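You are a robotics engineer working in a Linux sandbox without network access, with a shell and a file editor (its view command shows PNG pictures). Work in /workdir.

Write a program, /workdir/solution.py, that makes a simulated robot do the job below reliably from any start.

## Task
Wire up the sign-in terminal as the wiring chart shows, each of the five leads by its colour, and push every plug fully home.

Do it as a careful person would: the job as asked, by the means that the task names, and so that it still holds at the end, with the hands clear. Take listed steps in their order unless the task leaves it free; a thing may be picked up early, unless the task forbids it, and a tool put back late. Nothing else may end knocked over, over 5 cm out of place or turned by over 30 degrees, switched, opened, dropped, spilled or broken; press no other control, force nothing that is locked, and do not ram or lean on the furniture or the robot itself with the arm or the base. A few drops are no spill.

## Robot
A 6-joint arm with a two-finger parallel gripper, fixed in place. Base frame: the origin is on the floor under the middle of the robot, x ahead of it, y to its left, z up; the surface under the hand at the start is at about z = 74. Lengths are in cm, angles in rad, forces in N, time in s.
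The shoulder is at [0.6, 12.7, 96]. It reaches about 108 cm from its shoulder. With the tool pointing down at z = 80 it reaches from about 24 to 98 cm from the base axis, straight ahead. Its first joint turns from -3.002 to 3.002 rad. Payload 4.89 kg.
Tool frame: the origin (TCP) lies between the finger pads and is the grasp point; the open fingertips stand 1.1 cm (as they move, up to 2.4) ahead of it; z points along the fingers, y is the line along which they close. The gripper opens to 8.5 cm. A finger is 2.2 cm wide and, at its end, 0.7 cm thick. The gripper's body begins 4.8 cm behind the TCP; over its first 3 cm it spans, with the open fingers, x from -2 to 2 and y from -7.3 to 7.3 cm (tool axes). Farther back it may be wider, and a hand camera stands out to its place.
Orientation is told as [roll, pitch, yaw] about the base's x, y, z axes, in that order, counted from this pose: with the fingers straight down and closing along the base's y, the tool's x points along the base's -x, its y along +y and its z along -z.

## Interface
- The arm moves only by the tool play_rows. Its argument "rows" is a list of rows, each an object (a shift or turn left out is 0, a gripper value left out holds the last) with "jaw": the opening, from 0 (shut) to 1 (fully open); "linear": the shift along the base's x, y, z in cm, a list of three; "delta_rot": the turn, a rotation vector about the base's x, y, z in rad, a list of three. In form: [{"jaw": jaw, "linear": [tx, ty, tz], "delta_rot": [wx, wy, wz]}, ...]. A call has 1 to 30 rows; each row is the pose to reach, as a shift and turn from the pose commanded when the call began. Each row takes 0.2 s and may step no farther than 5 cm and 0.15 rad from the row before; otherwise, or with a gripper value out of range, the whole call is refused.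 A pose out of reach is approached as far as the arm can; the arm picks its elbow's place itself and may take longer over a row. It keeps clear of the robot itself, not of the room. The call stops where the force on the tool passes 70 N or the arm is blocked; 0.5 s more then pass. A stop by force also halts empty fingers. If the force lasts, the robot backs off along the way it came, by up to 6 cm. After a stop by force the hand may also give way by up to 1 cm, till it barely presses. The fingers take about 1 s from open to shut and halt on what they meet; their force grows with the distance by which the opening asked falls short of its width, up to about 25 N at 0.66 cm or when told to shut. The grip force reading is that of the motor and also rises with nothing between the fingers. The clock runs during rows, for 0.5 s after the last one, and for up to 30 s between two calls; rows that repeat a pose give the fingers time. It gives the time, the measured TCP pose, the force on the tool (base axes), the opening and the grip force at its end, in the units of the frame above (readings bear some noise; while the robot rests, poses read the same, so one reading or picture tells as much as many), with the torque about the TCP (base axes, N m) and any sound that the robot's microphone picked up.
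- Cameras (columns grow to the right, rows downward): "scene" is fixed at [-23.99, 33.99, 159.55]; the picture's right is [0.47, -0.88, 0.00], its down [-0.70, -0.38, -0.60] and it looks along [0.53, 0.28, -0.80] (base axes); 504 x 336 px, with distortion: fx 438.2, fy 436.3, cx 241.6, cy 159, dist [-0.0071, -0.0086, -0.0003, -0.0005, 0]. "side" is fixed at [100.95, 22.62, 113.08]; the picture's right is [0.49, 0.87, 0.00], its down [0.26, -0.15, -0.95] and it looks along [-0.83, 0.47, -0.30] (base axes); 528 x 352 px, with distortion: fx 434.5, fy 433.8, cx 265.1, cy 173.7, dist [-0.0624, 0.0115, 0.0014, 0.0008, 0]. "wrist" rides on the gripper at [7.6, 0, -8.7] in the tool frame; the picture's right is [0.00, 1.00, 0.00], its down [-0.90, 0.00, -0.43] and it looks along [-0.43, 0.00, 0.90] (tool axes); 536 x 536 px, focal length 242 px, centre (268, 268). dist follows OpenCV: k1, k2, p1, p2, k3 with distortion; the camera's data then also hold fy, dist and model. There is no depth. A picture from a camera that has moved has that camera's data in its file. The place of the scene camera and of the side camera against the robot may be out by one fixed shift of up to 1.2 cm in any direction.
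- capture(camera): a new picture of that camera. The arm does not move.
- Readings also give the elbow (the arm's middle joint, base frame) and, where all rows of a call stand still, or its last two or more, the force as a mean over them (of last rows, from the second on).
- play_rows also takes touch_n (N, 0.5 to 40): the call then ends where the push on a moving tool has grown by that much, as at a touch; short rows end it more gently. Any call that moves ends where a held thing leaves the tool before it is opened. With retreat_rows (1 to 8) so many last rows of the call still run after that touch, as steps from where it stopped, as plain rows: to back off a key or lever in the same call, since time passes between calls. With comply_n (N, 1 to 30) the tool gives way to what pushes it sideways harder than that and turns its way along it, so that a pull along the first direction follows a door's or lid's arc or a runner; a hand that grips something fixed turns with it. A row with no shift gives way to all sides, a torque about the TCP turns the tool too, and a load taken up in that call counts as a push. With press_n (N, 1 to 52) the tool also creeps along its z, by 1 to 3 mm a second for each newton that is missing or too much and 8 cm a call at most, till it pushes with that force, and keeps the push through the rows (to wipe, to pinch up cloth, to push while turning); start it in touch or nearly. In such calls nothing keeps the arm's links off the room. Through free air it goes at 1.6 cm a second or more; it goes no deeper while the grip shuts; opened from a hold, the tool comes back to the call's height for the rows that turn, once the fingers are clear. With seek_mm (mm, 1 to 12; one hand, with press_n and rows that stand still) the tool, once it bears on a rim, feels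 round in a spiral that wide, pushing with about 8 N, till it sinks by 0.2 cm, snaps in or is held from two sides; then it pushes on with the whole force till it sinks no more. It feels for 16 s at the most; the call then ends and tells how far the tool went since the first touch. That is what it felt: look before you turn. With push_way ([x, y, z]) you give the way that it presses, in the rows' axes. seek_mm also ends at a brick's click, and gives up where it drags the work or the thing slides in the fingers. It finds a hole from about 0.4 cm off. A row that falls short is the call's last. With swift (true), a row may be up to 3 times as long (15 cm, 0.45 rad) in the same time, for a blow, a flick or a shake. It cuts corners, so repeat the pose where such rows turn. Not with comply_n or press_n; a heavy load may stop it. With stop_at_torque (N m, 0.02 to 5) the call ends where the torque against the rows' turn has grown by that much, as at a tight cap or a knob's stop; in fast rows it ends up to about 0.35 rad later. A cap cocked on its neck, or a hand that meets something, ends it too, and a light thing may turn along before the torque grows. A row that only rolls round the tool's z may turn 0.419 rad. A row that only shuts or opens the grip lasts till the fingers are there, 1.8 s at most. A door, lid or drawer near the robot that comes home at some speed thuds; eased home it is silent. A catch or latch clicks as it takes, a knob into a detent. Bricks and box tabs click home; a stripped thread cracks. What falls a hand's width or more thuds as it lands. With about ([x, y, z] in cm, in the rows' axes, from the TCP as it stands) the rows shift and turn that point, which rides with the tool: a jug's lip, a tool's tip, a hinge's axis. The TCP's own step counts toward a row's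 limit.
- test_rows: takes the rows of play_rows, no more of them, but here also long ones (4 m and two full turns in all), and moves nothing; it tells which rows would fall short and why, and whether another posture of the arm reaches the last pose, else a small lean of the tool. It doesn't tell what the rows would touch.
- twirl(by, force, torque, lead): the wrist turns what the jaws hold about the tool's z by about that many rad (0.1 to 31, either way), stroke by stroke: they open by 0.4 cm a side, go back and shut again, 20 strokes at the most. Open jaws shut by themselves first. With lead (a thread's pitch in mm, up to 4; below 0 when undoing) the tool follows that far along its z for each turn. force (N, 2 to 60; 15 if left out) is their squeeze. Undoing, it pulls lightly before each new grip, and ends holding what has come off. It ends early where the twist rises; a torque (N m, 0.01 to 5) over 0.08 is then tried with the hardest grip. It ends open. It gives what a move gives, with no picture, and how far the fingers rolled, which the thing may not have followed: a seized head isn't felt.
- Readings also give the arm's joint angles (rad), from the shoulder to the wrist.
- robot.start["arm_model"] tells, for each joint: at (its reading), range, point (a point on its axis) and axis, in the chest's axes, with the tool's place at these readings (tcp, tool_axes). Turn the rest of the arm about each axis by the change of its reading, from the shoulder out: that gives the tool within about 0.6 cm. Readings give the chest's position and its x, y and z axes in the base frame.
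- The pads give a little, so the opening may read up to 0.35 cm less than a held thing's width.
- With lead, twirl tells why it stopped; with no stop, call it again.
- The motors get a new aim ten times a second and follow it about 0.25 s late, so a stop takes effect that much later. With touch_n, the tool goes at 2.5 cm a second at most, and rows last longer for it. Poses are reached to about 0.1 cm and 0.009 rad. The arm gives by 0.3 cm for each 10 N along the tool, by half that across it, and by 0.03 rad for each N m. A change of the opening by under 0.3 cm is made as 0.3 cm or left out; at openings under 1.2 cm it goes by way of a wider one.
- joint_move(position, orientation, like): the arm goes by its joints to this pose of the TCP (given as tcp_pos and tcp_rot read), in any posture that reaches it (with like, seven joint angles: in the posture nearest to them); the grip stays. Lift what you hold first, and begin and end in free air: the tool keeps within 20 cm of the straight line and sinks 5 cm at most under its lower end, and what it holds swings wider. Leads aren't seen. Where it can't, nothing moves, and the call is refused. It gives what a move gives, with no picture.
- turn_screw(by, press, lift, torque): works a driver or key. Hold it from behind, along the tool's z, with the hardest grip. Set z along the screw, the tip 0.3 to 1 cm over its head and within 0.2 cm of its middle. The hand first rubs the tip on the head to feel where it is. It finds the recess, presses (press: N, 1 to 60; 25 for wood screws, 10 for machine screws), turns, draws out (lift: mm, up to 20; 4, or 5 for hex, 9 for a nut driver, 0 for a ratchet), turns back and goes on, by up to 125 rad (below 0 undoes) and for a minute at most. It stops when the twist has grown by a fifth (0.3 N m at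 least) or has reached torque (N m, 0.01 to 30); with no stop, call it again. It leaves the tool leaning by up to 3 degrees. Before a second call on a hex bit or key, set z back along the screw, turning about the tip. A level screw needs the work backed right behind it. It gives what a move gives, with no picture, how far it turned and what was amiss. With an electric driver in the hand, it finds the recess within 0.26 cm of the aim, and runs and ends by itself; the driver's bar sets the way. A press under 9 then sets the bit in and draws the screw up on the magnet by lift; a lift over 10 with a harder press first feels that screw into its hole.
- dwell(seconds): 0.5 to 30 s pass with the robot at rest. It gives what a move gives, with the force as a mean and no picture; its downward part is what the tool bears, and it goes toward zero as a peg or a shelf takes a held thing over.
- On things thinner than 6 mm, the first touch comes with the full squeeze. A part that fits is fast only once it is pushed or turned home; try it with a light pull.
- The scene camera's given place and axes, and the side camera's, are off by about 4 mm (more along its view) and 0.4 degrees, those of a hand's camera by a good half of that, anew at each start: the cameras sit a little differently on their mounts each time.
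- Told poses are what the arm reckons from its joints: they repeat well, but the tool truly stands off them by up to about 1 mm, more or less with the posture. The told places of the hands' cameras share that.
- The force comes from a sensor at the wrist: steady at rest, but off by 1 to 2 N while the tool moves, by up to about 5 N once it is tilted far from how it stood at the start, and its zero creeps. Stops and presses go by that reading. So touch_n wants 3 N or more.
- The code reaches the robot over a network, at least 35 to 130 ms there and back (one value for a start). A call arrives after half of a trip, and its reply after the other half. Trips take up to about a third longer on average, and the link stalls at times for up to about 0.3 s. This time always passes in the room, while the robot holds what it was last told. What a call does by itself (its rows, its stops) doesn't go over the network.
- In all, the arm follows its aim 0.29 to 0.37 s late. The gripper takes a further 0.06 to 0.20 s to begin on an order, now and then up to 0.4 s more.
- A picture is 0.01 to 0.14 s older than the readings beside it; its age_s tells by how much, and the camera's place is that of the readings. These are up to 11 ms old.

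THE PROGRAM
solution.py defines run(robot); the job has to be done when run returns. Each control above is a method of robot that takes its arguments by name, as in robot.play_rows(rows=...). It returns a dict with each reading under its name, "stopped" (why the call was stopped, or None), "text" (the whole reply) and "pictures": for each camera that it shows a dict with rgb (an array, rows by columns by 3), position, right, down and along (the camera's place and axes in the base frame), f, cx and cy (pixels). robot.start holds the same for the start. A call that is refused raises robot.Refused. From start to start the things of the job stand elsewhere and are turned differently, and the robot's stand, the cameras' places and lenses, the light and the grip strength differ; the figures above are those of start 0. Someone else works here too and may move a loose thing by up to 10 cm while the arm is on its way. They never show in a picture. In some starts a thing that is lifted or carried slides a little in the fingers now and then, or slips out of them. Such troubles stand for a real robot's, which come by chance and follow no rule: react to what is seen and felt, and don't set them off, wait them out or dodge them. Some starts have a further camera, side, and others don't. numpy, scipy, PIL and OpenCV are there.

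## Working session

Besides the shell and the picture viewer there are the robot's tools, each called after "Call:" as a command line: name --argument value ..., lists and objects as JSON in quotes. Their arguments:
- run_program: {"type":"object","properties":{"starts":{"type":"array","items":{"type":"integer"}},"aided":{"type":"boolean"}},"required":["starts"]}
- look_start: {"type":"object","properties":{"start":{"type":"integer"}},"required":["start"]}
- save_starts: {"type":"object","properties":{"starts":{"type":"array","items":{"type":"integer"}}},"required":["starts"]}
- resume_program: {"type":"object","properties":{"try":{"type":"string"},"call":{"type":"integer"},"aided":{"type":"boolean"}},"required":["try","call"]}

Start 0 reads:
time_s: 0.0
tcp_pos: [53.93, 34.98, 103.71]
tcp_rot: [0.0, 0.0, 0.0]
wrist_force: [0.0, 0.0, 0.0]
ft_torque: [0.0, 0.0, 0.0]
gripper_width: 8.51
finger_force: 0.1
joint angles: [0.403, 0.232, 0.0, 1.583, 1.813, 1.571, 0.401]
elbow: [14.7, 4.53, 137.4]
chest position: [-0.01, -0.01, 96.0]
chest axes: [[1.0, -0.0004, 0.0], [0.0004, 1.0, 0.0], [0.0, 0.0, 1.0]]
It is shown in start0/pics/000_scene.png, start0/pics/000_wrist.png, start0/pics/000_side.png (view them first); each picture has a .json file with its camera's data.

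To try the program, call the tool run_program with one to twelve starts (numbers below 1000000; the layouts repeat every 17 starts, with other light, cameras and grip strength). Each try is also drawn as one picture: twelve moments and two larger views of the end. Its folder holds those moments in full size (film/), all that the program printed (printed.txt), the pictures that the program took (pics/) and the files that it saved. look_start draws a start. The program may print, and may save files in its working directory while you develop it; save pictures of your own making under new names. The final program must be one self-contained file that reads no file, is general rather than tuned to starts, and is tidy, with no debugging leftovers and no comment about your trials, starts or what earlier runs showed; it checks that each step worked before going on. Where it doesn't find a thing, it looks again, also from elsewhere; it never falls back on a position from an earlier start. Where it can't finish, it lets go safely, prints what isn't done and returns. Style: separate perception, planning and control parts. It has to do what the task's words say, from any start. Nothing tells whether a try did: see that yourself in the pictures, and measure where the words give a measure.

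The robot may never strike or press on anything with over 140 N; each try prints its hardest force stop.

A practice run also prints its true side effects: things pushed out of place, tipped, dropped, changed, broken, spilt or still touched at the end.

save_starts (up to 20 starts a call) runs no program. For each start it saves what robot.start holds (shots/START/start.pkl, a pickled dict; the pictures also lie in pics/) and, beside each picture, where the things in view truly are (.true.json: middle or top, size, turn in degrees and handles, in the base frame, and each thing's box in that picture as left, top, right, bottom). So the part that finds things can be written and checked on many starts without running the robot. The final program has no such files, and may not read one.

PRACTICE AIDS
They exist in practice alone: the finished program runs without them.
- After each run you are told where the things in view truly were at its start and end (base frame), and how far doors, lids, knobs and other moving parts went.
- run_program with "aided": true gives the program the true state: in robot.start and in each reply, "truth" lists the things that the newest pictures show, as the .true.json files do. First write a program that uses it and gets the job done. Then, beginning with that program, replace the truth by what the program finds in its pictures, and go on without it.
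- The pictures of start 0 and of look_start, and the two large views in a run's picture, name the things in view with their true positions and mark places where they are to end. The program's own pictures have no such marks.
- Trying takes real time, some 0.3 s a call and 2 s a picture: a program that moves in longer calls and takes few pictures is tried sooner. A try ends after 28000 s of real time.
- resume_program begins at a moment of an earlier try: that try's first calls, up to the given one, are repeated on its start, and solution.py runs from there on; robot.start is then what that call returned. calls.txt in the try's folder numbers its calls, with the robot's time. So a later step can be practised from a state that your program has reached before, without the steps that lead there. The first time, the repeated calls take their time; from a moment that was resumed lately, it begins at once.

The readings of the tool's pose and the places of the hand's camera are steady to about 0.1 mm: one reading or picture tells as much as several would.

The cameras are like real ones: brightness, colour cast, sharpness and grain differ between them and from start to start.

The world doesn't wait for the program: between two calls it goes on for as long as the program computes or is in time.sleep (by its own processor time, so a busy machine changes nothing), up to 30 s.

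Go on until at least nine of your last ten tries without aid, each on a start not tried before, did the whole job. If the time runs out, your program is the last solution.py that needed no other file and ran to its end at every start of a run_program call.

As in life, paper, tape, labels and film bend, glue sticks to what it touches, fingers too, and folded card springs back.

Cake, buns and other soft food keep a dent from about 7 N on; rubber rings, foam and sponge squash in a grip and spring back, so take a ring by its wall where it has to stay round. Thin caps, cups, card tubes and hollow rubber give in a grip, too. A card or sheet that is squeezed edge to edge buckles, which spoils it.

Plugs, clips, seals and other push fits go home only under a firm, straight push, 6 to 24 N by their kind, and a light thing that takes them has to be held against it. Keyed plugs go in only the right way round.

```bash
cd /workdir; ls -laR . | head -50; cat start0/pics/*.json; nproc; free -g; python3 -c "import cv2, scipy, numpy; print(cv2.__version__, scipy.__version__, numpy.__version__)"; python3 --version; pip list 2>/dev/null
```

```text
.:
total 16
drwxr-xr-x  4 agent agent 4096 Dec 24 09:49 .
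drwxr-xr-x 22 root  root  4096 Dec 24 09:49 ..
drwxr-xr-x  2 agent agent 4096 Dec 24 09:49 pics
drwxr-xr-x  3 agent agent 4096 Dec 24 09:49 start0

./pics:
total 8
drwxr-xr-x 2 agent agent 4096 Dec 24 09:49 .
drwxr-xr-x 4 agent agent 4096 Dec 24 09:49 ..

./start0:
total 12
drwxr-xr-x 3 agent agent 4096 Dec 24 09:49 .
drwxr-xr-x 4 agent agent 4096 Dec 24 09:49 ..
drwxr-xr-x 2 agent agent 4096 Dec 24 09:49 pics

./start0/pics:
total 972
drwxr-xr-x 2 agent agent   4096 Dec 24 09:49 .
drwxr-xr-x 3 agent agent   4096 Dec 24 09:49 ..
-rw-r--r-- 1 agent agent    275 Jan  1  1970 000_scene.json
-rw-r--r-- 1 agent agent 252539 Jan  1  1970 000_scene.png
-rw-r--r-- 1 agent agent    271 Jan  1  1970 000_side.json
-rw-r--r-- 1 agent agent 299343 Jan  1  1970 000_side.png
-rw-r--r-- 1 agent agent    194 Jan  1  1970 000_wrist.json
-rw-r--r-- 1 agent agent 417247 Jan  1  1970 000_wrist.png
{"position": [-23.99, 33.99, 159.55], "right": [0.472, -0.8816, 0.0], "down": [-0.7041, -0.377, -0.6018], "along": [0.5305, 0.284, -0.7987], "f": 438.2, "cx": 241.6, "cy": 159.0, "fy": 436.3, "dist": [-0.0071, -0.0086, -0.0003, -0.0005, 0], "model": "radial", "age_s": 0.098}{"position": [100.95, 22.62, 113.08], "right": [0.4933, 0.8699, 0.0], "down": [0.2636, -0.1495, -0.953], "along": [-0.829, 0.4701, -0.303], "f": 434.5, "cx": 265.1, "cy": 173.7, "fy": 433.8, "dist": [-0.0624, 0.0115, 0.0014, 0.0008, 0], "model": "radial", "age_s": 0.081}{"position": [46.38, 35.01, 112.44], "right": [-0.0004, 1.0, -0.0012], "down": [0.9026, 0.0009, 0.4303], "along": [0.4303, -0.0009, -0.9026], "f": 241.6, "cx": 268.0, "cy": 268.0, "age_s": 0.05}2
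               total        used        free      shared  buff/cache   available
Mem:               3           0           3           0           0           3
Swap:              0           0           0
4.12.0 1.16.1 2.3.5
Python 3.13.15
```

View /workdir/start0/pics/000_scene.png

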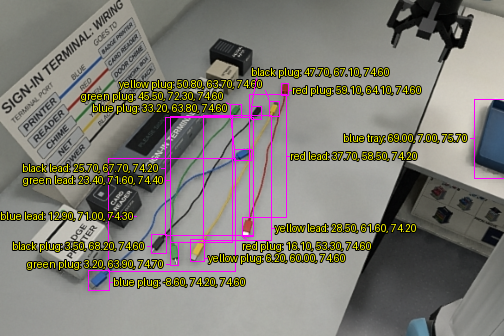

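View /workdir/start0/pics/000_wrist.png

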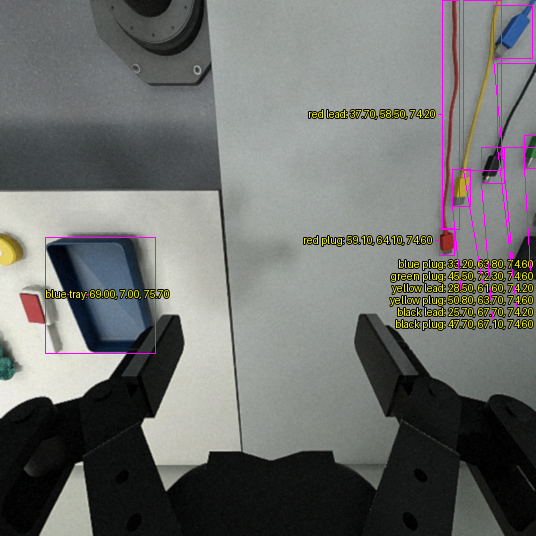

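View /workdir/start0/pics/000_side.png

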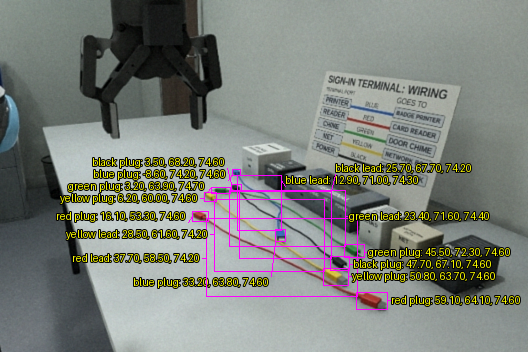

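Call:
save_starts --starts '[0,1,2,3,4,5,6,7,8,9,10,11,12,13,14,15,16]'

```text
shots/0: start.pkl, pics/000_scene.true.json, pics/000_wrist.true.json, pics/000_side.true.json
shots/1: start.pkl, pics/000_scene.true.json, pics/000_wrist.true.json, pics/000_side.true.json
shots/2: start.pkl, pics/000_scene.true.json, pics/000_wrist.true.json, pics/000_side.true.json
shots/3: start.pkl, pics/000_scene.true.json, pics/000_wrist.true.json, pics/000_side.true.json
shots/4: start.pkl, pics/000_scene.true.json, pics/000_wrist.true.json, pics/000_side.true.json
shots/5: start.pkl, pics/000_scene.true.json, pics/000_wrist.true.json, pics/000_side.true.json
shots/6: start.pkl, pics/000_scene.true.json, pics/000_wrist.true.json, pics/000_side.true.json
shots/7: start.pkl, pics/000_scene.true.json, pics/000_wrist.true.json, pics/000_side.true.json
shots/8: start.pkl, pics/000_scene.true.json, pics/000_wrist.true.json, pics/000_side.true.json
shots/9: start.pkl, pics/000_scene.true.json, pics/000_wrist.true.json, pics/000_side.true.json
shots/10: start.pkl, pics/000_scene.true.json, pics/000_wrist.true.json, pics/000_side.true.json
shots/11: start.pkl, pics/000_scene.true.json, pics/000_wrist.true.json, pics/000_side.true.json
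shots/12: start.pkl, pics/000_scene.true.json, pics/000_wrist.true.json, pics/000_side.true.json
shots/13: start.pkl, pics/000_scene.true.json, pics/000_wrist.true.json, pics/000_side.true.json
shots/14: start.pkl, pics/000_scene.true.json, pics/000_wrist.true.json, pics/000_side.true.json
shots/15: start.pkl, pics/000_scene.true.json, pics/000_wrist.true.json, pics/000_side.true.json
shots/16: start.pkl, pics/000_scene.true.json, pics/000_wrist.true.json, pics/000_side.true.json
```

```bash
cd /workdir; ls -R shots/0; cat shots/0/pics/000_scene.true.json; echo; python3 -c "
import pickle
d=pickle.load(open('shots/0/start.pkl','rb'))
for k,v in d.items():
    if k=='pictures':
        for c,p in v.items(): print(c,{a:(b if a!='rgb' else b.shape) for a,b in p.items()})
    else: print(k,':',v)
"
```

```text
shots/0:
pics
start.pkl

shots/0/pics:
000_scene.json
000_scene.png
000_scene.true.json
000_side.json
000_side.png
000_side.true.json
000_wrist.json
000_wrist.png
000_wrist.true.json
{"time_s": 0.0, "things": [{"name": "blue lead", "centre": [12.9, 71.0, 74.3], "corners": [[31.3, 64.7, 74.7], [31.3, 64.7, 74.7], [-6.5, 73.7, 74.6], [-6.5, 73.7, 74.6]], "top_z": 74.7, "box": [108, 158, 235, 271]}, {"name": "blue plug", "centre": [33.2, 63.8, 74.6], "size": [1.7, 1.2, 4.7], "yaw": -115.0, "tilt": 89, "foot_top_z": [74.0, 75.3], "box": [234, 149, 251, 160]}, {"name": "blue plug", "centre": [-8.6, 74.2, 74.6], "size": [1.7, 1.2, 4.7], "yaw": 77.0, "tilt": 90, "foot_top_z": [74.0, 75.2], "box": [88, 270, 109, 290]}, {"name": "red lead", "centre": [37.7, 58.5, 74.2], "corners": [[18.2, 53.9, 74.6], [57.1, 63.3, 74.6], [57.1, 63.3, 74.6], [18.2, 53.9, 74.6]], "top_z": 74.6, "box": [249, 94, 286, 217]}, {"name": "red plug", "centre": [16.1, 53.3, 74.6], "size": [1.7, 1.2, 4.7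], "yaw": 104.0, "tilt": 90, "foot_top_z": [74.0, 75.2], "box": [242, 217, 253, 236]}, {"name": "red plug", "centre": [59.1, 64.1, 74.6], "size": [1.7, 1.2, 4.7], "yaw": -69.0, "tilt": 90, "foot_top_z": [74.0, 75.2], "box": [281, 83, 288, 95]}, {"name": "green lead", "centre": [23.4, 71.6, 74.4], "corners": [[5.0, 65.5, 74.8], [43.1, 72.3, 74.6], [43.1, 72.3, 74.6], [5.0, 65.5, 74.8]], "top_z": 74.8, "box": [170, 116, 232, 242]}, {"name": "green plug", "centre": [45.5, 72.3, 74.6], "size": [1.4, 1.2, 5.2], "yaw": -89.0, "tilt": 90, "foot_top_z": [74.0, 75.2], "box": [230, 104, 241, 117]}, {"name": "green plug", "centre": [3.2, 63.9, 74.7], "size": [1.4, 1.2, 5.2], "yaw": 132.0, "tilt": 87, "foot_top_z": [73.9, 75.4], "box": [170, 242, 178, 265]}, {"name": "yellow lead", "centre": [28.5, 61.6, 74.2], "corners": [[8.5, 60.2, 74.6], [48.4, 63.4, 74.6], [48.4, 63.4, 74.6], [8.5, 60.2, 74.6]], "top_z": 74.6, "box": [203, 115, 271, 240]}, {"name": "yellow plug", "centre": [6.2, 60.0, 74.6], "size": [1.4, 1.2, 5.1], "yaw": 94.0, "tilt": 90, "foot_top_z": [74.0, 75.2], "box": [190, 239, 204, 261]}, {"name": "yellow plug", "centre": [50.8, 63.7, 74.6], "size": [1.4, 1.2, 5.1], "yaw": -83.0, "tilt": 90, "foot_top_z": [74.0, 75.2], "box": [269, 101, 279, 116]}, {"name": "black lead", "centre": [25.7, 67.7, 74.2], "corners": [[5.7, 68.1, 74.6], [45.6, 67.2, 74.6], [45.6, 67.2, 74.6], [5.7, 68.1, 74.6]], "top_z": 74.6, "box": [165, 117, 253, 235]}, {"name": "black plug", "centre": [47.7, 67.1, 74.6], "size": [1.4, 1.2, 4.8], "yaw": -91.0, "tilt": 90, "foot_top_z": [74.0, 75.2], "box": [251, 106, 261, 119]}, {"name": "black plug", "centre": [3.5, 68.2, 74.6], "size": [1.4, 1.2, 4.8], "yaw": 87.0, "tilt": 90, "foot_top_z": [74.0, 75.2], "box": [151, 234, 166, 253]}, {"name": "blue tray",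 "centre": [69.0, 7.0, 75.7], "size": [12.0, 22.0, 3.5], "yaw": -90.0, "tilt": 0, "foot_top_z": [74.0, 77.5], "box": [474, 99, 514, 178]}]}
stopped : None
text : time_s: 0.0
tcp_pos: [53.93, 34.98, 103.71]
tcp_rot: [0.0, 0.0, 0.0]
wrist_force: [0.0, 0.0, 0.0]
ft_torque: [0.0, 0.0, 0.0]
gripper_width: 8.51
finger_force: 0.1
joint angles: [0.403, 0.232, 0.0, 1.583, 1.813, 1.571, 0.401]
elbow: [14.7, 4.53, 137.4]
chest position: [-0.01, -0.01, 96.0]
chest axes: [[1.0, -0.0004, 0.0], [0.0004, 1.0, 0.0], [0.0, 0.0, 1.0]]
time_s : 0.0
tcp_pos : [53.93, 34.98, 103.71]
tcp_rot : [0.0, 0.0, 0.0]
wrist_force : [0.0, 0.0, 0.0]
ft_torque : [0.0, 0.0, 0.0]
gripper_width : 8.51
finger_force : 0.1
joint angles : [0.403, 0.232, 0.0, 1.583, 1.813, 1.571, 0.401]
elbow : [14.7, 4.53, 137.4]
chest position : [-0.01, -0.01, 96.0]
chest axes : [[1.0, -0.0004, 0.0], [0.0004, 1.0, 0.0], [0.0, 0.0, 1.0]]
scene {'position': array([-23.99,  33.99, 159.55]), 'right': array([ 0.472 , -0.8816,  0.    ]), 'down': array([-0.7041, -0.377 , -0.6018]), 'along': array([ 0.5305,  0.284 , -0.7987]), 'f': 438.2, 'cx': 241.6, 'cy': 159.0, 'fy': 436.3, 'dist': array([-0.0071, -0.0086, -0.0003, -0.0005,  0.    ]), 'model': 'radial', 'age_s': 0.098, 'rgb': (336, 504, 3)}
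wrist {'position': array([ 46.38,  35.01, 112.44]), 'right': array([-4.0e-04,  1.0e+00, -1.2e-03]), 'down': array([9.026e-01, 9.000e-04, 4.303e-01]), 'along': array([ 4.303e-01, -9.000e-04, -9.026e-01]), 'f': 241.6, 'cx': 268.0, 'cy': 268.0, 'age_s': 0.05, 'rgb': (536, 536, 3)}
side {'position': array([100.95,  22.62, 113.08]), 'right': array([0.4933, 0.8699, 0.    ]), 'down': array([ 0.2636, -0.1495, -0.953 ]), 'along': array([-0.829 ,  0.4701, -0.303 ]), 'f': 434.5, 'cx': 265.1, 'cy': 173.7, 'fy': 433.8, 'dist': array([-0.0624,  0.0115,  0.0014,  0.0008,  0.    ]), 'model': 'radial', 'age_s': 0.081, 'rgb': (352, 528, 3)}
arm_model : {'at': [0.40265, 0.23143, 0.0, 1.58232, 1.8134, 1.57027, 0.4023], 'range': [[-2.96706, 2.96706], [-1.65806, 1.95477], [0.0, 0.0], [0.03491, 2.86234], [-1.15192, 4.76475], [-2.96706, 2.96706], [-3.05433, 3.05433]], 'point': [[6.0, 0.0, 0.0], [0.59, 12.7, 0.0], [0.59, 12.7, 0.0], [14.7, 4.47, 41.37], [49.7, 19.38, 31.93], [44.72, 31.06, 31.93], [53.92, 34.98, 21.93]], 'axis': [[0.0, 0.0, 1.0], [-0.3919, 0.92, 0.0], [0.0, 0.0, 0.0], [-0.3919, 0.92, 0.0], [0.3919, -0.92, 0.0], [-0.92, -0.3919, 0.0003], [-0.0005, 0.0004, -1.0]], 'slides': [False, False, False, False, False, False, False], 'tcp': [53.91, 34.99, 7.73], 'tool_axes': [[-1.0, -0.0005, 0.0005], [-0.0005, 1.0, 0.0004], [-0.0005, 0.0004, -1.0]]}
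```

```bash
cd /workdir; mkdir -p v; python3 -c "
import cv2, numpy as np
for c in ['scene','side']:
    im=cv2.imread(f'shots/0/pics/000_{c}.png')
    cv2.imwrite(f'v/{c}0.png',cv2.resize(im,None,fx=3,fy=3,interpolation=cv2.INTER_CUBIC))
ims=[cv2.imread(f'shots/{i}/pics/000_scene.png') for i in range(17)]
print([i.shape for i in ims])
ims=[cv2.resize(i,(504,336)) for i in ims]+[np.zeros((336,504,3),np.uint8)]
cv2.imwrite('v/all_scene_a.png',np.vstack([np.hstack(ims[i*3:i*3+3]) for i in range(3)]))
cv2.imwrite('v/all_scene_b.png',np.vstack([np.hstack(ims[i*3:i*3+3]) for i in range(3,6)]))
"
```

```text
[(336, 504, 3), (336, 504, 3), (336, 504, 3), (336, 504, 3), (336, 504, 3), (336, 504, 3), (336, 504, 3), (336, 504, 3), (336, 504, 3), (336, 504, 3), (336, 504, 3), (336, 504, 3), (336, 504, 3), (336, 504, 3), (336, 504, 3), (336, 504, 3), (336, 504, 3)]
```

View /workdir/v/scene0.png

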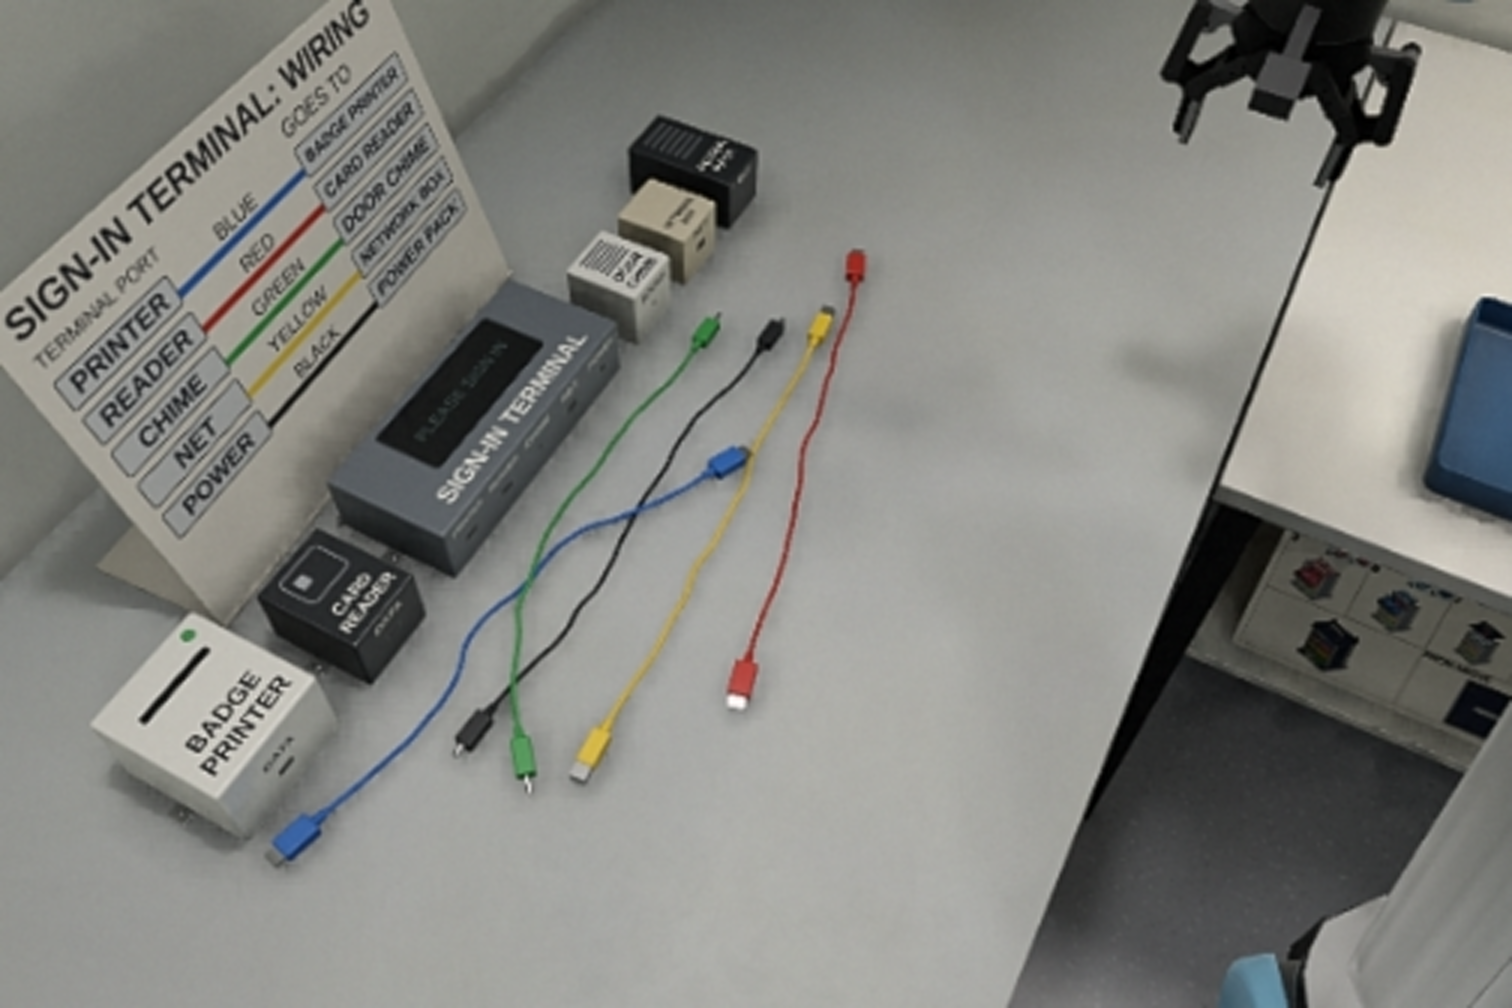

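View /workdir/v/side0.png

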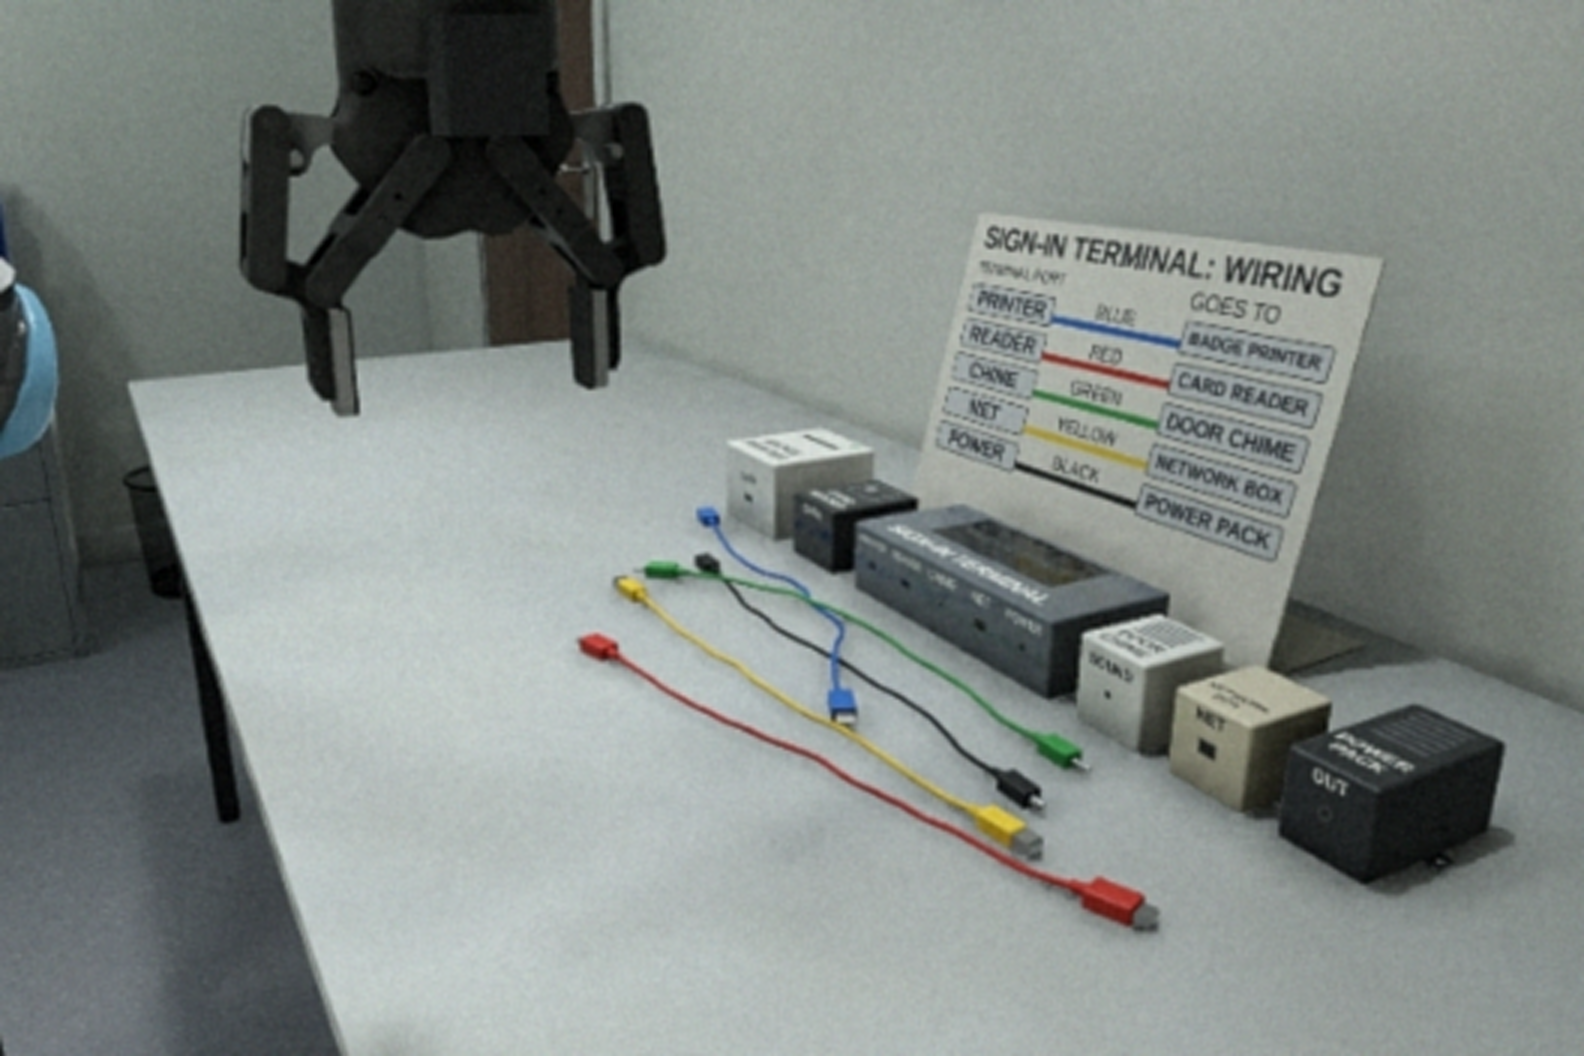

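View /workdir/v/all_scene_a.png

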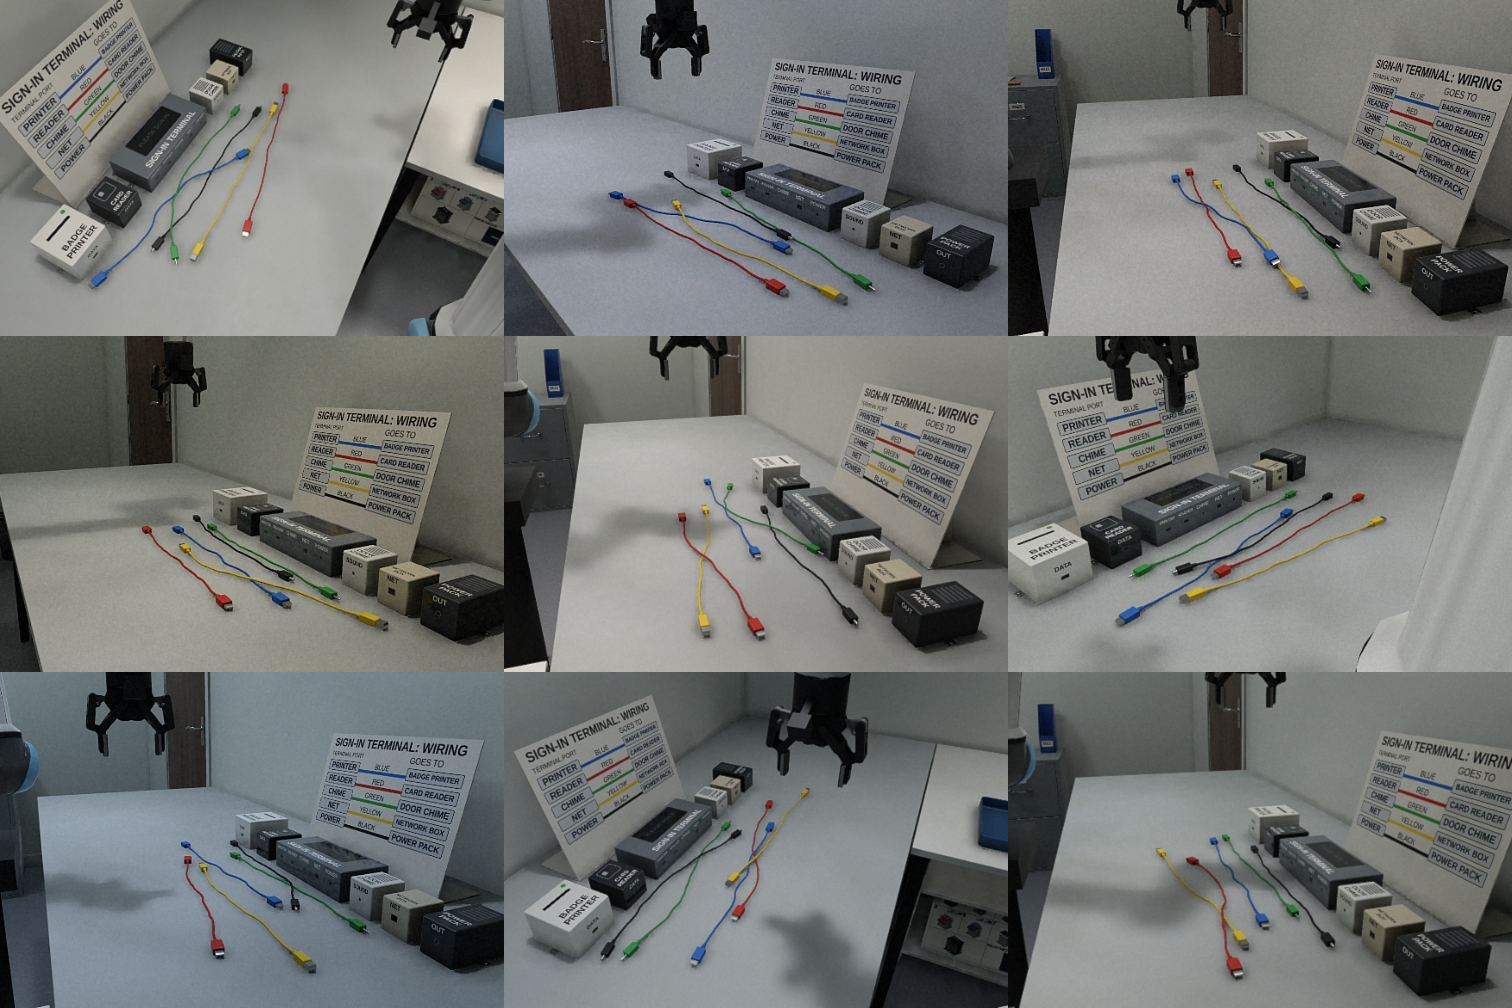

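View /workdir/v/all_scene_b.png

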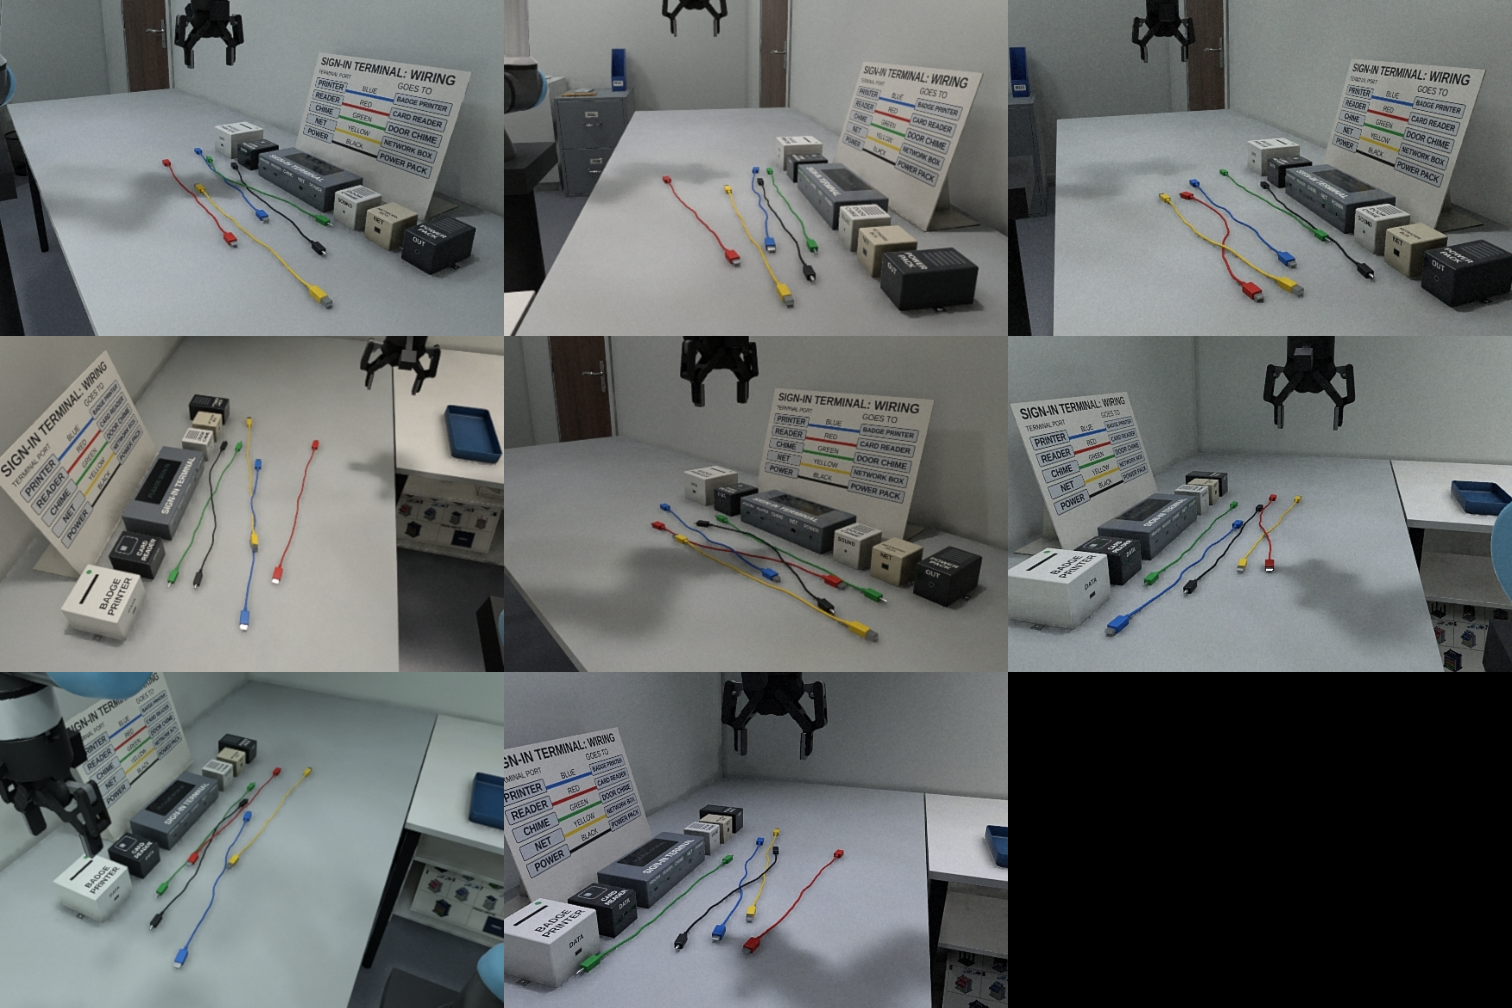

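```bash
cd /workdir; python3 -c "
import pickle, json, glob
for i in range(17):
    d=pickle.load(open(f'shots/{i}/start.pkl','rb'))
    print(i,d['tcp_pos'],d['tcp_rot'],list(d['pictures']), [l for l in d['text'].split('\n') if 'joint' in l or 'chest p' in l], d['pictures']['wrist']['f'], d['pictures']['wrist']['rgb'].shape)
    T={}
    for f in glob.glob(f'shots/{i}/pics/*.true.json'):
        for t in json.load(open(f))['things']:
            T[(t['name'],tuple(t['centre']))]=t
    s=''
    for k,t in sorted(T.items()):
        if 'plug' in k[0]: s+=' %s%s y%d t%d;'%(k[0][:3],list(k[1]),t['yaw'],t['tilt'])
        elif 'lead' not in k[0]: s+=' %s %s;'%k
    print('   ',s)
"; python3 -c "
import pickle
d=pickle.load(open('/workdir/shots/0/start.pkl','rb')); print(list(d))"
```

```text
0 [53.93, 34.98, 103.71] [0.0, 0.0, 0.0] ['scene', 'wrist', 'side'] ['joint angles: [0.403, 0.232, 0.0, 1.583, 1.813, 1.571, 0.401]', 'chest position: [-0.01, -0.01, 96.0]'] 241.6 (536, 536, 3)
     bla[3.5, 68.2, 74.6] y87 t90; bla[47.7, 67.1, 74.6] y-91 t90; blu[-8.6, 74.2, 74.6] y77 t90; blu[33.2, 63.8, 74.6] y-115 t89; blue tray (69.0, 7.0, 75.7); gre[3.2, 63.9, 74.7] y132 t87; gre[45.5, 72.3, 74.6] y-89 t90; red[16.1, 53.3, 74.6] y104 t90; red[59.1, 64.1, 74.6] y-69 t90; yel[6.2, 60.0, 74.6] y94 t90; yel[50.8, 63.7, 74.6] y-83 t90;
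1 [12.99, 53.37, 103.03] [0.0, 0.0, 0.0] ['scene', 'wrist', 'side'] ['joint angles: [1.189, 0.106, 0.0, 1.749, 1.855, 1.571, 1.189]', 'chest position: [-0.0, 0.01, 96.01]'] 241.6 (536, 536, 3)
     bla[-4.9, 61.0, 74.6] y87 t90; bla[39.4, 59.0, 74.6] y-93 t90; blu[0.5, 43.9, 74.6] y103 t90; blu[42.7, 55.3, 74.6] y-87 t90; gre[15.1, 64.1, 74.6] y80 t90; gre[59.3, 56.7, 74.6] y-99 t90; red[7.1, 44.0, 74.6] y92 t90; red[51.4, 45.5, 74.6] y-88 t90; wiring chart (23.5, 88.5, 88.7); yel[14.2, 51.4, 74.7] y72 t87; yel[58.1, 50.6, 74.6] y-87 t90;
2 [-11.35, 56.17, 109.15] [-0.003, 0.0, -0.004] ['scene', 'wrist', 'side'] ['joint angles: [1.641, 0.197, 0.0, 1.484, 1.677, 1.569, 1.644]', 'chest position: [0.0, -0.01, 96.02]'] 241.6 (536, 536, 3)
     bla[7.6, 59.0, 74.6] y92 t90; bla[51.6, 63.2, 74.6] y-85 t90; blu[10.8, 42.8, 74.6] y91 t90; blu[53.7, 51.1, 74.8] y-88 t92; gre[19.9, 63.2, 74.6] y89 t90; gre[64.6, 61.2, 74.6] y-91 t90; red[6.9, 46.9, 74.6] y89 t90; red[51.2, 45.6, 74.6] y-90 t90; yel[17.6, 51.3, 74.6] y91 t90; yel[62.3, 51.8, 74.6] y-86 t90;
3 [-7.56, 60.95, 104.2] [0.002, 0.0, 0.0] ['scene', 'wrist', 'side'] ['joint angles: [1.574, 0.302, 0.0, 1.48, 1.784, 1.571, 1.573]', 'chest position: [0.01, 0.02, 96.0]'] 241.6 (536, 536, 3)
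     bla[0.7, 61.8, 74.6] y83 t90; bla[44.9, 59.6, 74.6] y-86 t90; blu[8.5, 53.6, 74.6] y95 t90; blu[52.8, 53.4, 74.6] y-90 t90; gre[9.9, 61.7, 74.6] y90 t90; gre[54.7, 61.7, 74.6] y-90 t90; red[5.1, 46.9, 74.6] y88 t90; red[49.3, 45.1, 74.6] y-92 t90; yel[22.3, 49.7, 74.6] y87 t90; yel[64.8, 60.9, 74.6] y-77 t90;
4 [32.15, 50.27, 108.25] [0.0, 0.0, 0.0] ['scene', 'wrist', 'side'] ['joint angles: [0.853, 0.148, 0.0, 1.566, 1.714, 1.571, 0.853]', 'chest position: [0.0, -0.01, 96.01]'] 241.6 (536, 536, 3)
     bla[26.2, 68.2, 74.6] y84 t90; bla[70.3, 66.7, 74.6] y-92 t90; blu[1.8, 59.6, 74.6] y90 t90; blu[46.1, 59.1, 74.6] y-91 t90; gre[7.3, 64.8, 74.6] y68 t90; gre[48.8, 70.9, 74.6] y-72 t90; red[24.6, 48.3, 74.6] y86 t90; red[68.4, 51.8, 74.6] y-86 t90; yel[21.9, 54.4, 74.6] y85 t90; yel[65.4, 44.5, 74.6] y-94 t90;
5 [7.68, 45.25, 108.9] [0.0, -0.003, 0.0] ['scene', 'wrist', 'side'] ['joint angles: [1.236, -0.133, 0.0, 1.833, 1.702, 1.574, 1.234]', 'chest position: [-0.01, -0.01, 96.01]'] 241.6 (536, 536, 3)
     bla[21.1, 56.8, 74.7] y72 t88; bla[65.0, 54.4, 74.6] y-90 t90; blu[7.0, 53.4, 74.6] y91 t90; blu[51.2, 56.5, 74.6] y-84 t90; gre[15.8, 62.1, 74.6] y90 t90; gre[60.6, 61.9, 74.6] y-90 t90; red[25.0, 51.1, 74.6] y87 t90; red[69.2, 48.5, 74.6] y-93 t90; yel[16.9, 49.8, 74.6] y76 t90; yel[60.3, 39.2, 74.6] y-104 t90;
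6 [31.04, 34.32, 101.62] [0.0, 0.0, 0.0] ['scene', 'wrist', 'side'] ['joint angles: [0.62, -0.164, 0.0, 2.049, 1.885, 1.571, 0.62]', 'chest position: [0.01, 0.01, 96.0]'] 241.6 (536, 536, 3)
     bla[3.6, 65.0, 74.6] y88 t90; bla[46.9, 58.7, 74.6] y-114 t90; blu[0.1, 52.8, 74.6] y94 t90; blu[44.3, 55.9, 74.6] y-86 t90; gre[14.1, 60.8, 74.6] y98 t90; gre[58.8, 63.5, 74.6] y-91 t90; red[13.3, 49.2, 74.6] y72 t90; red[56.5, 40.3, 74.6] y-102 t90; yel[20.1, 50.7, 74.6] y81 t90; yel[64.6, 49.7, 74.6] y-90 t90;
7 [30.13, 39.61, 106.64] [0.0, 0.0, 0.0] ['scene', 'wrist', 'side'] ['joint angles: [0.731, -0.096, 0.0, 1.859, 1.763, 1.571, 0.73]', 'chest position: [0.01, 0.01, 96.0]'] 241.6 (536, 536, 3)
     bla[8.3, 68.5, 74.6] y102 t90; bla[51.7, 64.1, 74.6] y-103 t90; blu[14.5, 52.9, 74.6] y96 t90; blu[58.5, 57.4, 74.6] y-83 t90; gre[10.0, 64.7, 74.6] y87 t90; gre[54.2, 68.1, 74.6] y-89 t90; red[27.1, 51.2, 74.6] y91 t90; red[69.3, 62.2, 74.6] y-79 t90; yel[35.8, 56.8, 74.7] y84 t87; yel[80.4, 55.2, 74.6] y-92 t90;
8 [26.27, 56.65, 110.09] [0.0, 0.0, -0.002] ['scene', 'wrist', 'side'] ['joint angles: [1.004, 0.227, 0.0, 1.422, 1.651, 1.571, 1.004]', 'chest position: [0.0, -0.01, 95.99]'] 241.6 (536, 536, 3)
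     bla[9.1, 64.2, 74.6] y87 t90; bla[53.4, 61.9, 74.6] y-93 t90; blu[0.1, 56.1, 74.6] y87 t90; blu[44.3, 54.1, 74.6] y-92 t90; gre[-2.0, 59.8, 74.6] y91 t90; gre[42.8, 60.4, 74.6] y-89 t90; red[12.9, 48.2, 74.6] y111 t90; red[56.3, 45.9, 74.6] y-90 t90; wiring chart (38.7, 89.8, 88.7); yel[5.2, 42.0, 74.6] y99 t90; yel[49.2, 48.8, 74.6] y-87 t90;
9 [37.17, 52.24, 104.02] [0.0, 0.0, -0.002] ['scene', 'wrist', 'side'] ['joint angles: [0.812, 0.265, 0.0, 1.531, 1.796, 1.571, 0.813]', 'chest position: [0.0, 0.01, 96.0]'] 241.6 (536, 536, 3)
     bla[25.8, 64.6, 74.6] y76 t90; bla[69.2, 56.5, 74.6] y-99 t90; blu[9.6, 61.6, 74.6] y81 t90; blu[53.5, 54.9, 74.6] y-99 t90; gre[18.2, 60.9, 74.8] y76 t90; gre[61.8, 64.1, 74.6] y-87 t90; red[14.3, 49.9, 74.6] y83 t90; red[58.3, 44.7, 74.6] y-97 t90; wiring chart (50.3, 87.4, 88.7); yel[34.6, 50.1, 74.6] y87 t90; yel[79.3, 47.9, 74.6] y-93 t90;
10 [15.41, 53.87, 110.78] [0.0, 0.0, 0.0] ['scene', 'wrist', 'side'] ['joint angles: [1.15, 0.094, 0.0, 1.562, 1.655, 1.571, 1.15]', 'chest position: [-0.0, 0.0, 96.0]'] 241.6 (536, 536, 3)
     bla[19.2, 68.8, 74.6] y89 t90; bla[63.5, 67.8, 74.6] y-91 t90; blu[9.1, 69.4, 74.6] y74 t90; blu[53.0, 63.9, 74.6] y-95 t90; gre[10.4, 73.0, 74.6] y87 t90; gre[55.1, 71.0, 74.6] y-93 t90; red[13.7, 45.6, 74.6] y105 t90; red[56.6, 56.9, 74.6] y-75 t90; yel[23.7, 60.0, 74.6] y94 t90; yel[68.3, 62.7, 74.6] y-85 t90;
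11 [0.97, 45.37, 104.02] [-0.002, 0.0, 0.0] ['scene', 'wrist', 'side'] ['joint angles: [1.384, -0.099, 0.0, 1.929, 1.827, 1.571, 1.382]', 'chest position: [-0.0, 0.01, 96.0]'] 241.6 (536, 536, 3)
     bla[17.9, 64.4, 74.6] y87 t90; bla[62.1, 61.9, 74.6] y-94 t90; blu[10.0, 49.3, 74.6] y94 t90; blu[54.2, 52.6, 74.6] y-86 t90; gre[3.8, 58.8, 74.6] y95 t90; gre[48.5, 62.3, 74.6] y-87 t90; red[18.4, 45.4, 74.6] y116 t90; red[61.1, 43.8, 74.6] y-78 t90; yel[18.1, 40.5, 74.6] y100 t90; yel[61.7, 49.3, 74.6] y-71 t90;
12 [49.23, 35.59, 101.33] [0.0, 0.0, -0.002] ['scene', 'wrist', 'side'] ['joint angles: [0.447, 0.169, 0.0, 1.723, 1.892, 1.569, 0.449]', 'chest position: [0.0, 0.01, 95.99]'] 241.6 (536, 536, 3)
     bla[10.2, 68.1, 74.6] y92 t90; bla[53.4, 74.5, 74.6] y-94 t90; blu[4.0, 56.7, 74.6] y99 t90; blu[47.7, 63.4, 74.6] y-81 t90; gre[9.4, 73.3, 74.6] y88 t90; gre[54.0, 70.3, 74.6] y-93 t90; red[15.3, 52.3, 74.6] y87 t90; red[59.5, 49.6, 74.6] y-94 t90; yel[22.4, 58.9, 74.8] y107 t90; yel[65.7, 70.0, 74.6] y-76 t90;
13 [38.37, 50.35, 104.82] [0.0, 0.0, 0.002] ['scene', 'wrist', 'side'] ['joint angles: [0.773, 0.239, 0.0, 1.545, 1.782, 1.571, 0.773]', 'chest position: [0.01, -0.01, 96.01]'] 241.6 (536, 536, 3)
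     bla[20.6, 58.4, 74.6] y120 t90; bla[62.2, 52.2, 74.6] y-106 t90; blu[4.8, 57.9, 74.6] y84 t90; blu[48.8, 52.9, 74.6] y-93 t90; gre[20.5, 63.7, 74.6] y86 t90; gre[65.2, 60.8, 74.6] y-94 t90; red[15.1, 49.9, 74.6] y96 t90; red[57.7, 59.5, 74.6] y-89 t90; wiring chart (34.3, 87.8, 88.7); yel[24.9, 49.6, 74.6] y92 t90; yel[69.6, 51.0, 74.6] y-88 t90;
14 [37.13, 38.45, 100.75] [0.0, 0.0, -0.002] ['scene', 'wrist', 'side'] ['joint angles: [0.616, 0.019, 0.0, 1.904, 1.923, 1.571, 0.618]', 'chest position: [0.01, -0.0, 95.99]'] 241.6 (536, 536, 3)
     bla[24.6, 55.5, 74.6] y88 t90; bla[69.0, 53.9, 74.6] y-93 t90; blu[11.8, 61.3, 74.6] y83 t90; blu[55.8, 56.1, 74.6] y-95 t90; gre[25.6, 63.1, 74.6] y87 t90; gre[70.3, 61.1, 74.6] y-93 t90; red[36.0, 44.5, 74.6] y102 t90; red[79.1, 52.4, 74.6] y-90 t90; yel[34.8, 49.3, 74.6] y95 t90; yel[79.3, 45.5, 74.6] y-95 t90;
15 [-4.67, 55.81, 109.37] [0.0, 0.0, 0.0] ['scene', 'wrist', 'side'] ['joint angles: [1.522, 0.148, 0.0, 1.538, 1.686, 1.571, 1.522]', 'chest position: [0.03, -0.02, 96.0]'] 241.6 (536, 536, 3)
     bla[9.7, 57.6, 74.6] y92 t90; bla[53.6, 59.3, 74.6] y-97 t90; blu[4.8, 48.5, 74.6] y99 t90; blu[48.5, 55.7, 74.6] y-81 t90; gre[17.1, 61.4, 74.6] y93 t90; gre[61.9, 60.8, 74.6] y-91 t90; red[28.4, 60.2, 74.6] y93 t89; red[72.6, 57.3, 74.6] y-92 t90; yel[31.9, 51.4, 74.6] y87 t90; yel[76.6, 48.8, 74.6] y-93 t90;
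16 [21.91, 53.24, 105.46] [0.0, 0.0, -0.002] ['scene', 'wrist', 'side'] ['joint angles: [1.037, 0.133, 0.0, 1.655, 1.789, 1.571, 1.037]', 'chest position: [-0.0, 0.02, 95.99]'] 241.6 (536, 536, 3)
     bla[15.5, 66.0, 74.6] y99 t90; bla[59.0, 62.8, 74.6] y-72 t90; blu[20.1, 61.3, 74.6] y97 t90; blu[63.7, 68.4, 74.6] y-80 t90; gre[5.3, 75.9, 74.6] y85 t90; gre[49.9, 71.8, 74.6] y-95 t90; red[18.5, 54.9, 74.6] y81 t90; red[62.2, 48.0, 74.6] y-99 t90; yel[28.1, 58.4, 74.6] y101 t90; yel[72.0, 66.5, 74.6] y-79 t90;
['stopped', 'text', 'time_s', 'tcp_pos', 'tcp_rot', 'wrist_force', 'ft_torque', 'gripper_width', 'finger_force', 'joint angles', 'elbow', 'chest position', 'chest axes', 'pictures', 'arm_model']
```

Call:
look_start --start 5

```text
time_s: 0.0
tcp_pos: [7.68, 45.25, 108.9]
tcp_rot: [0.0, -0.003, 0.0]
wrist_force: [0.0, 0.0, 0.0]
ft_torque: [0.0, 0.0, 0.0]
gripper_width: 8.51
finger_force: 0.0
joint angles: [1.236, -0.133, 0.0, 1.833, 1.702, 1.574, 1.234]
elbow: [3.5, -5.09, 138.11]
chest position: [-0.01, -0.01, 96.01]
chest axes: [[1.0, 0.0, 0.0], [0.0, 1.0, 0.0], [0.0, 0.0, 1.0]]
pictures: runs/002_start5/pics/000_scene.png, runs/002_start5/pics/000_wrist.png, runs/002_start5/pics/000_side.png
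```

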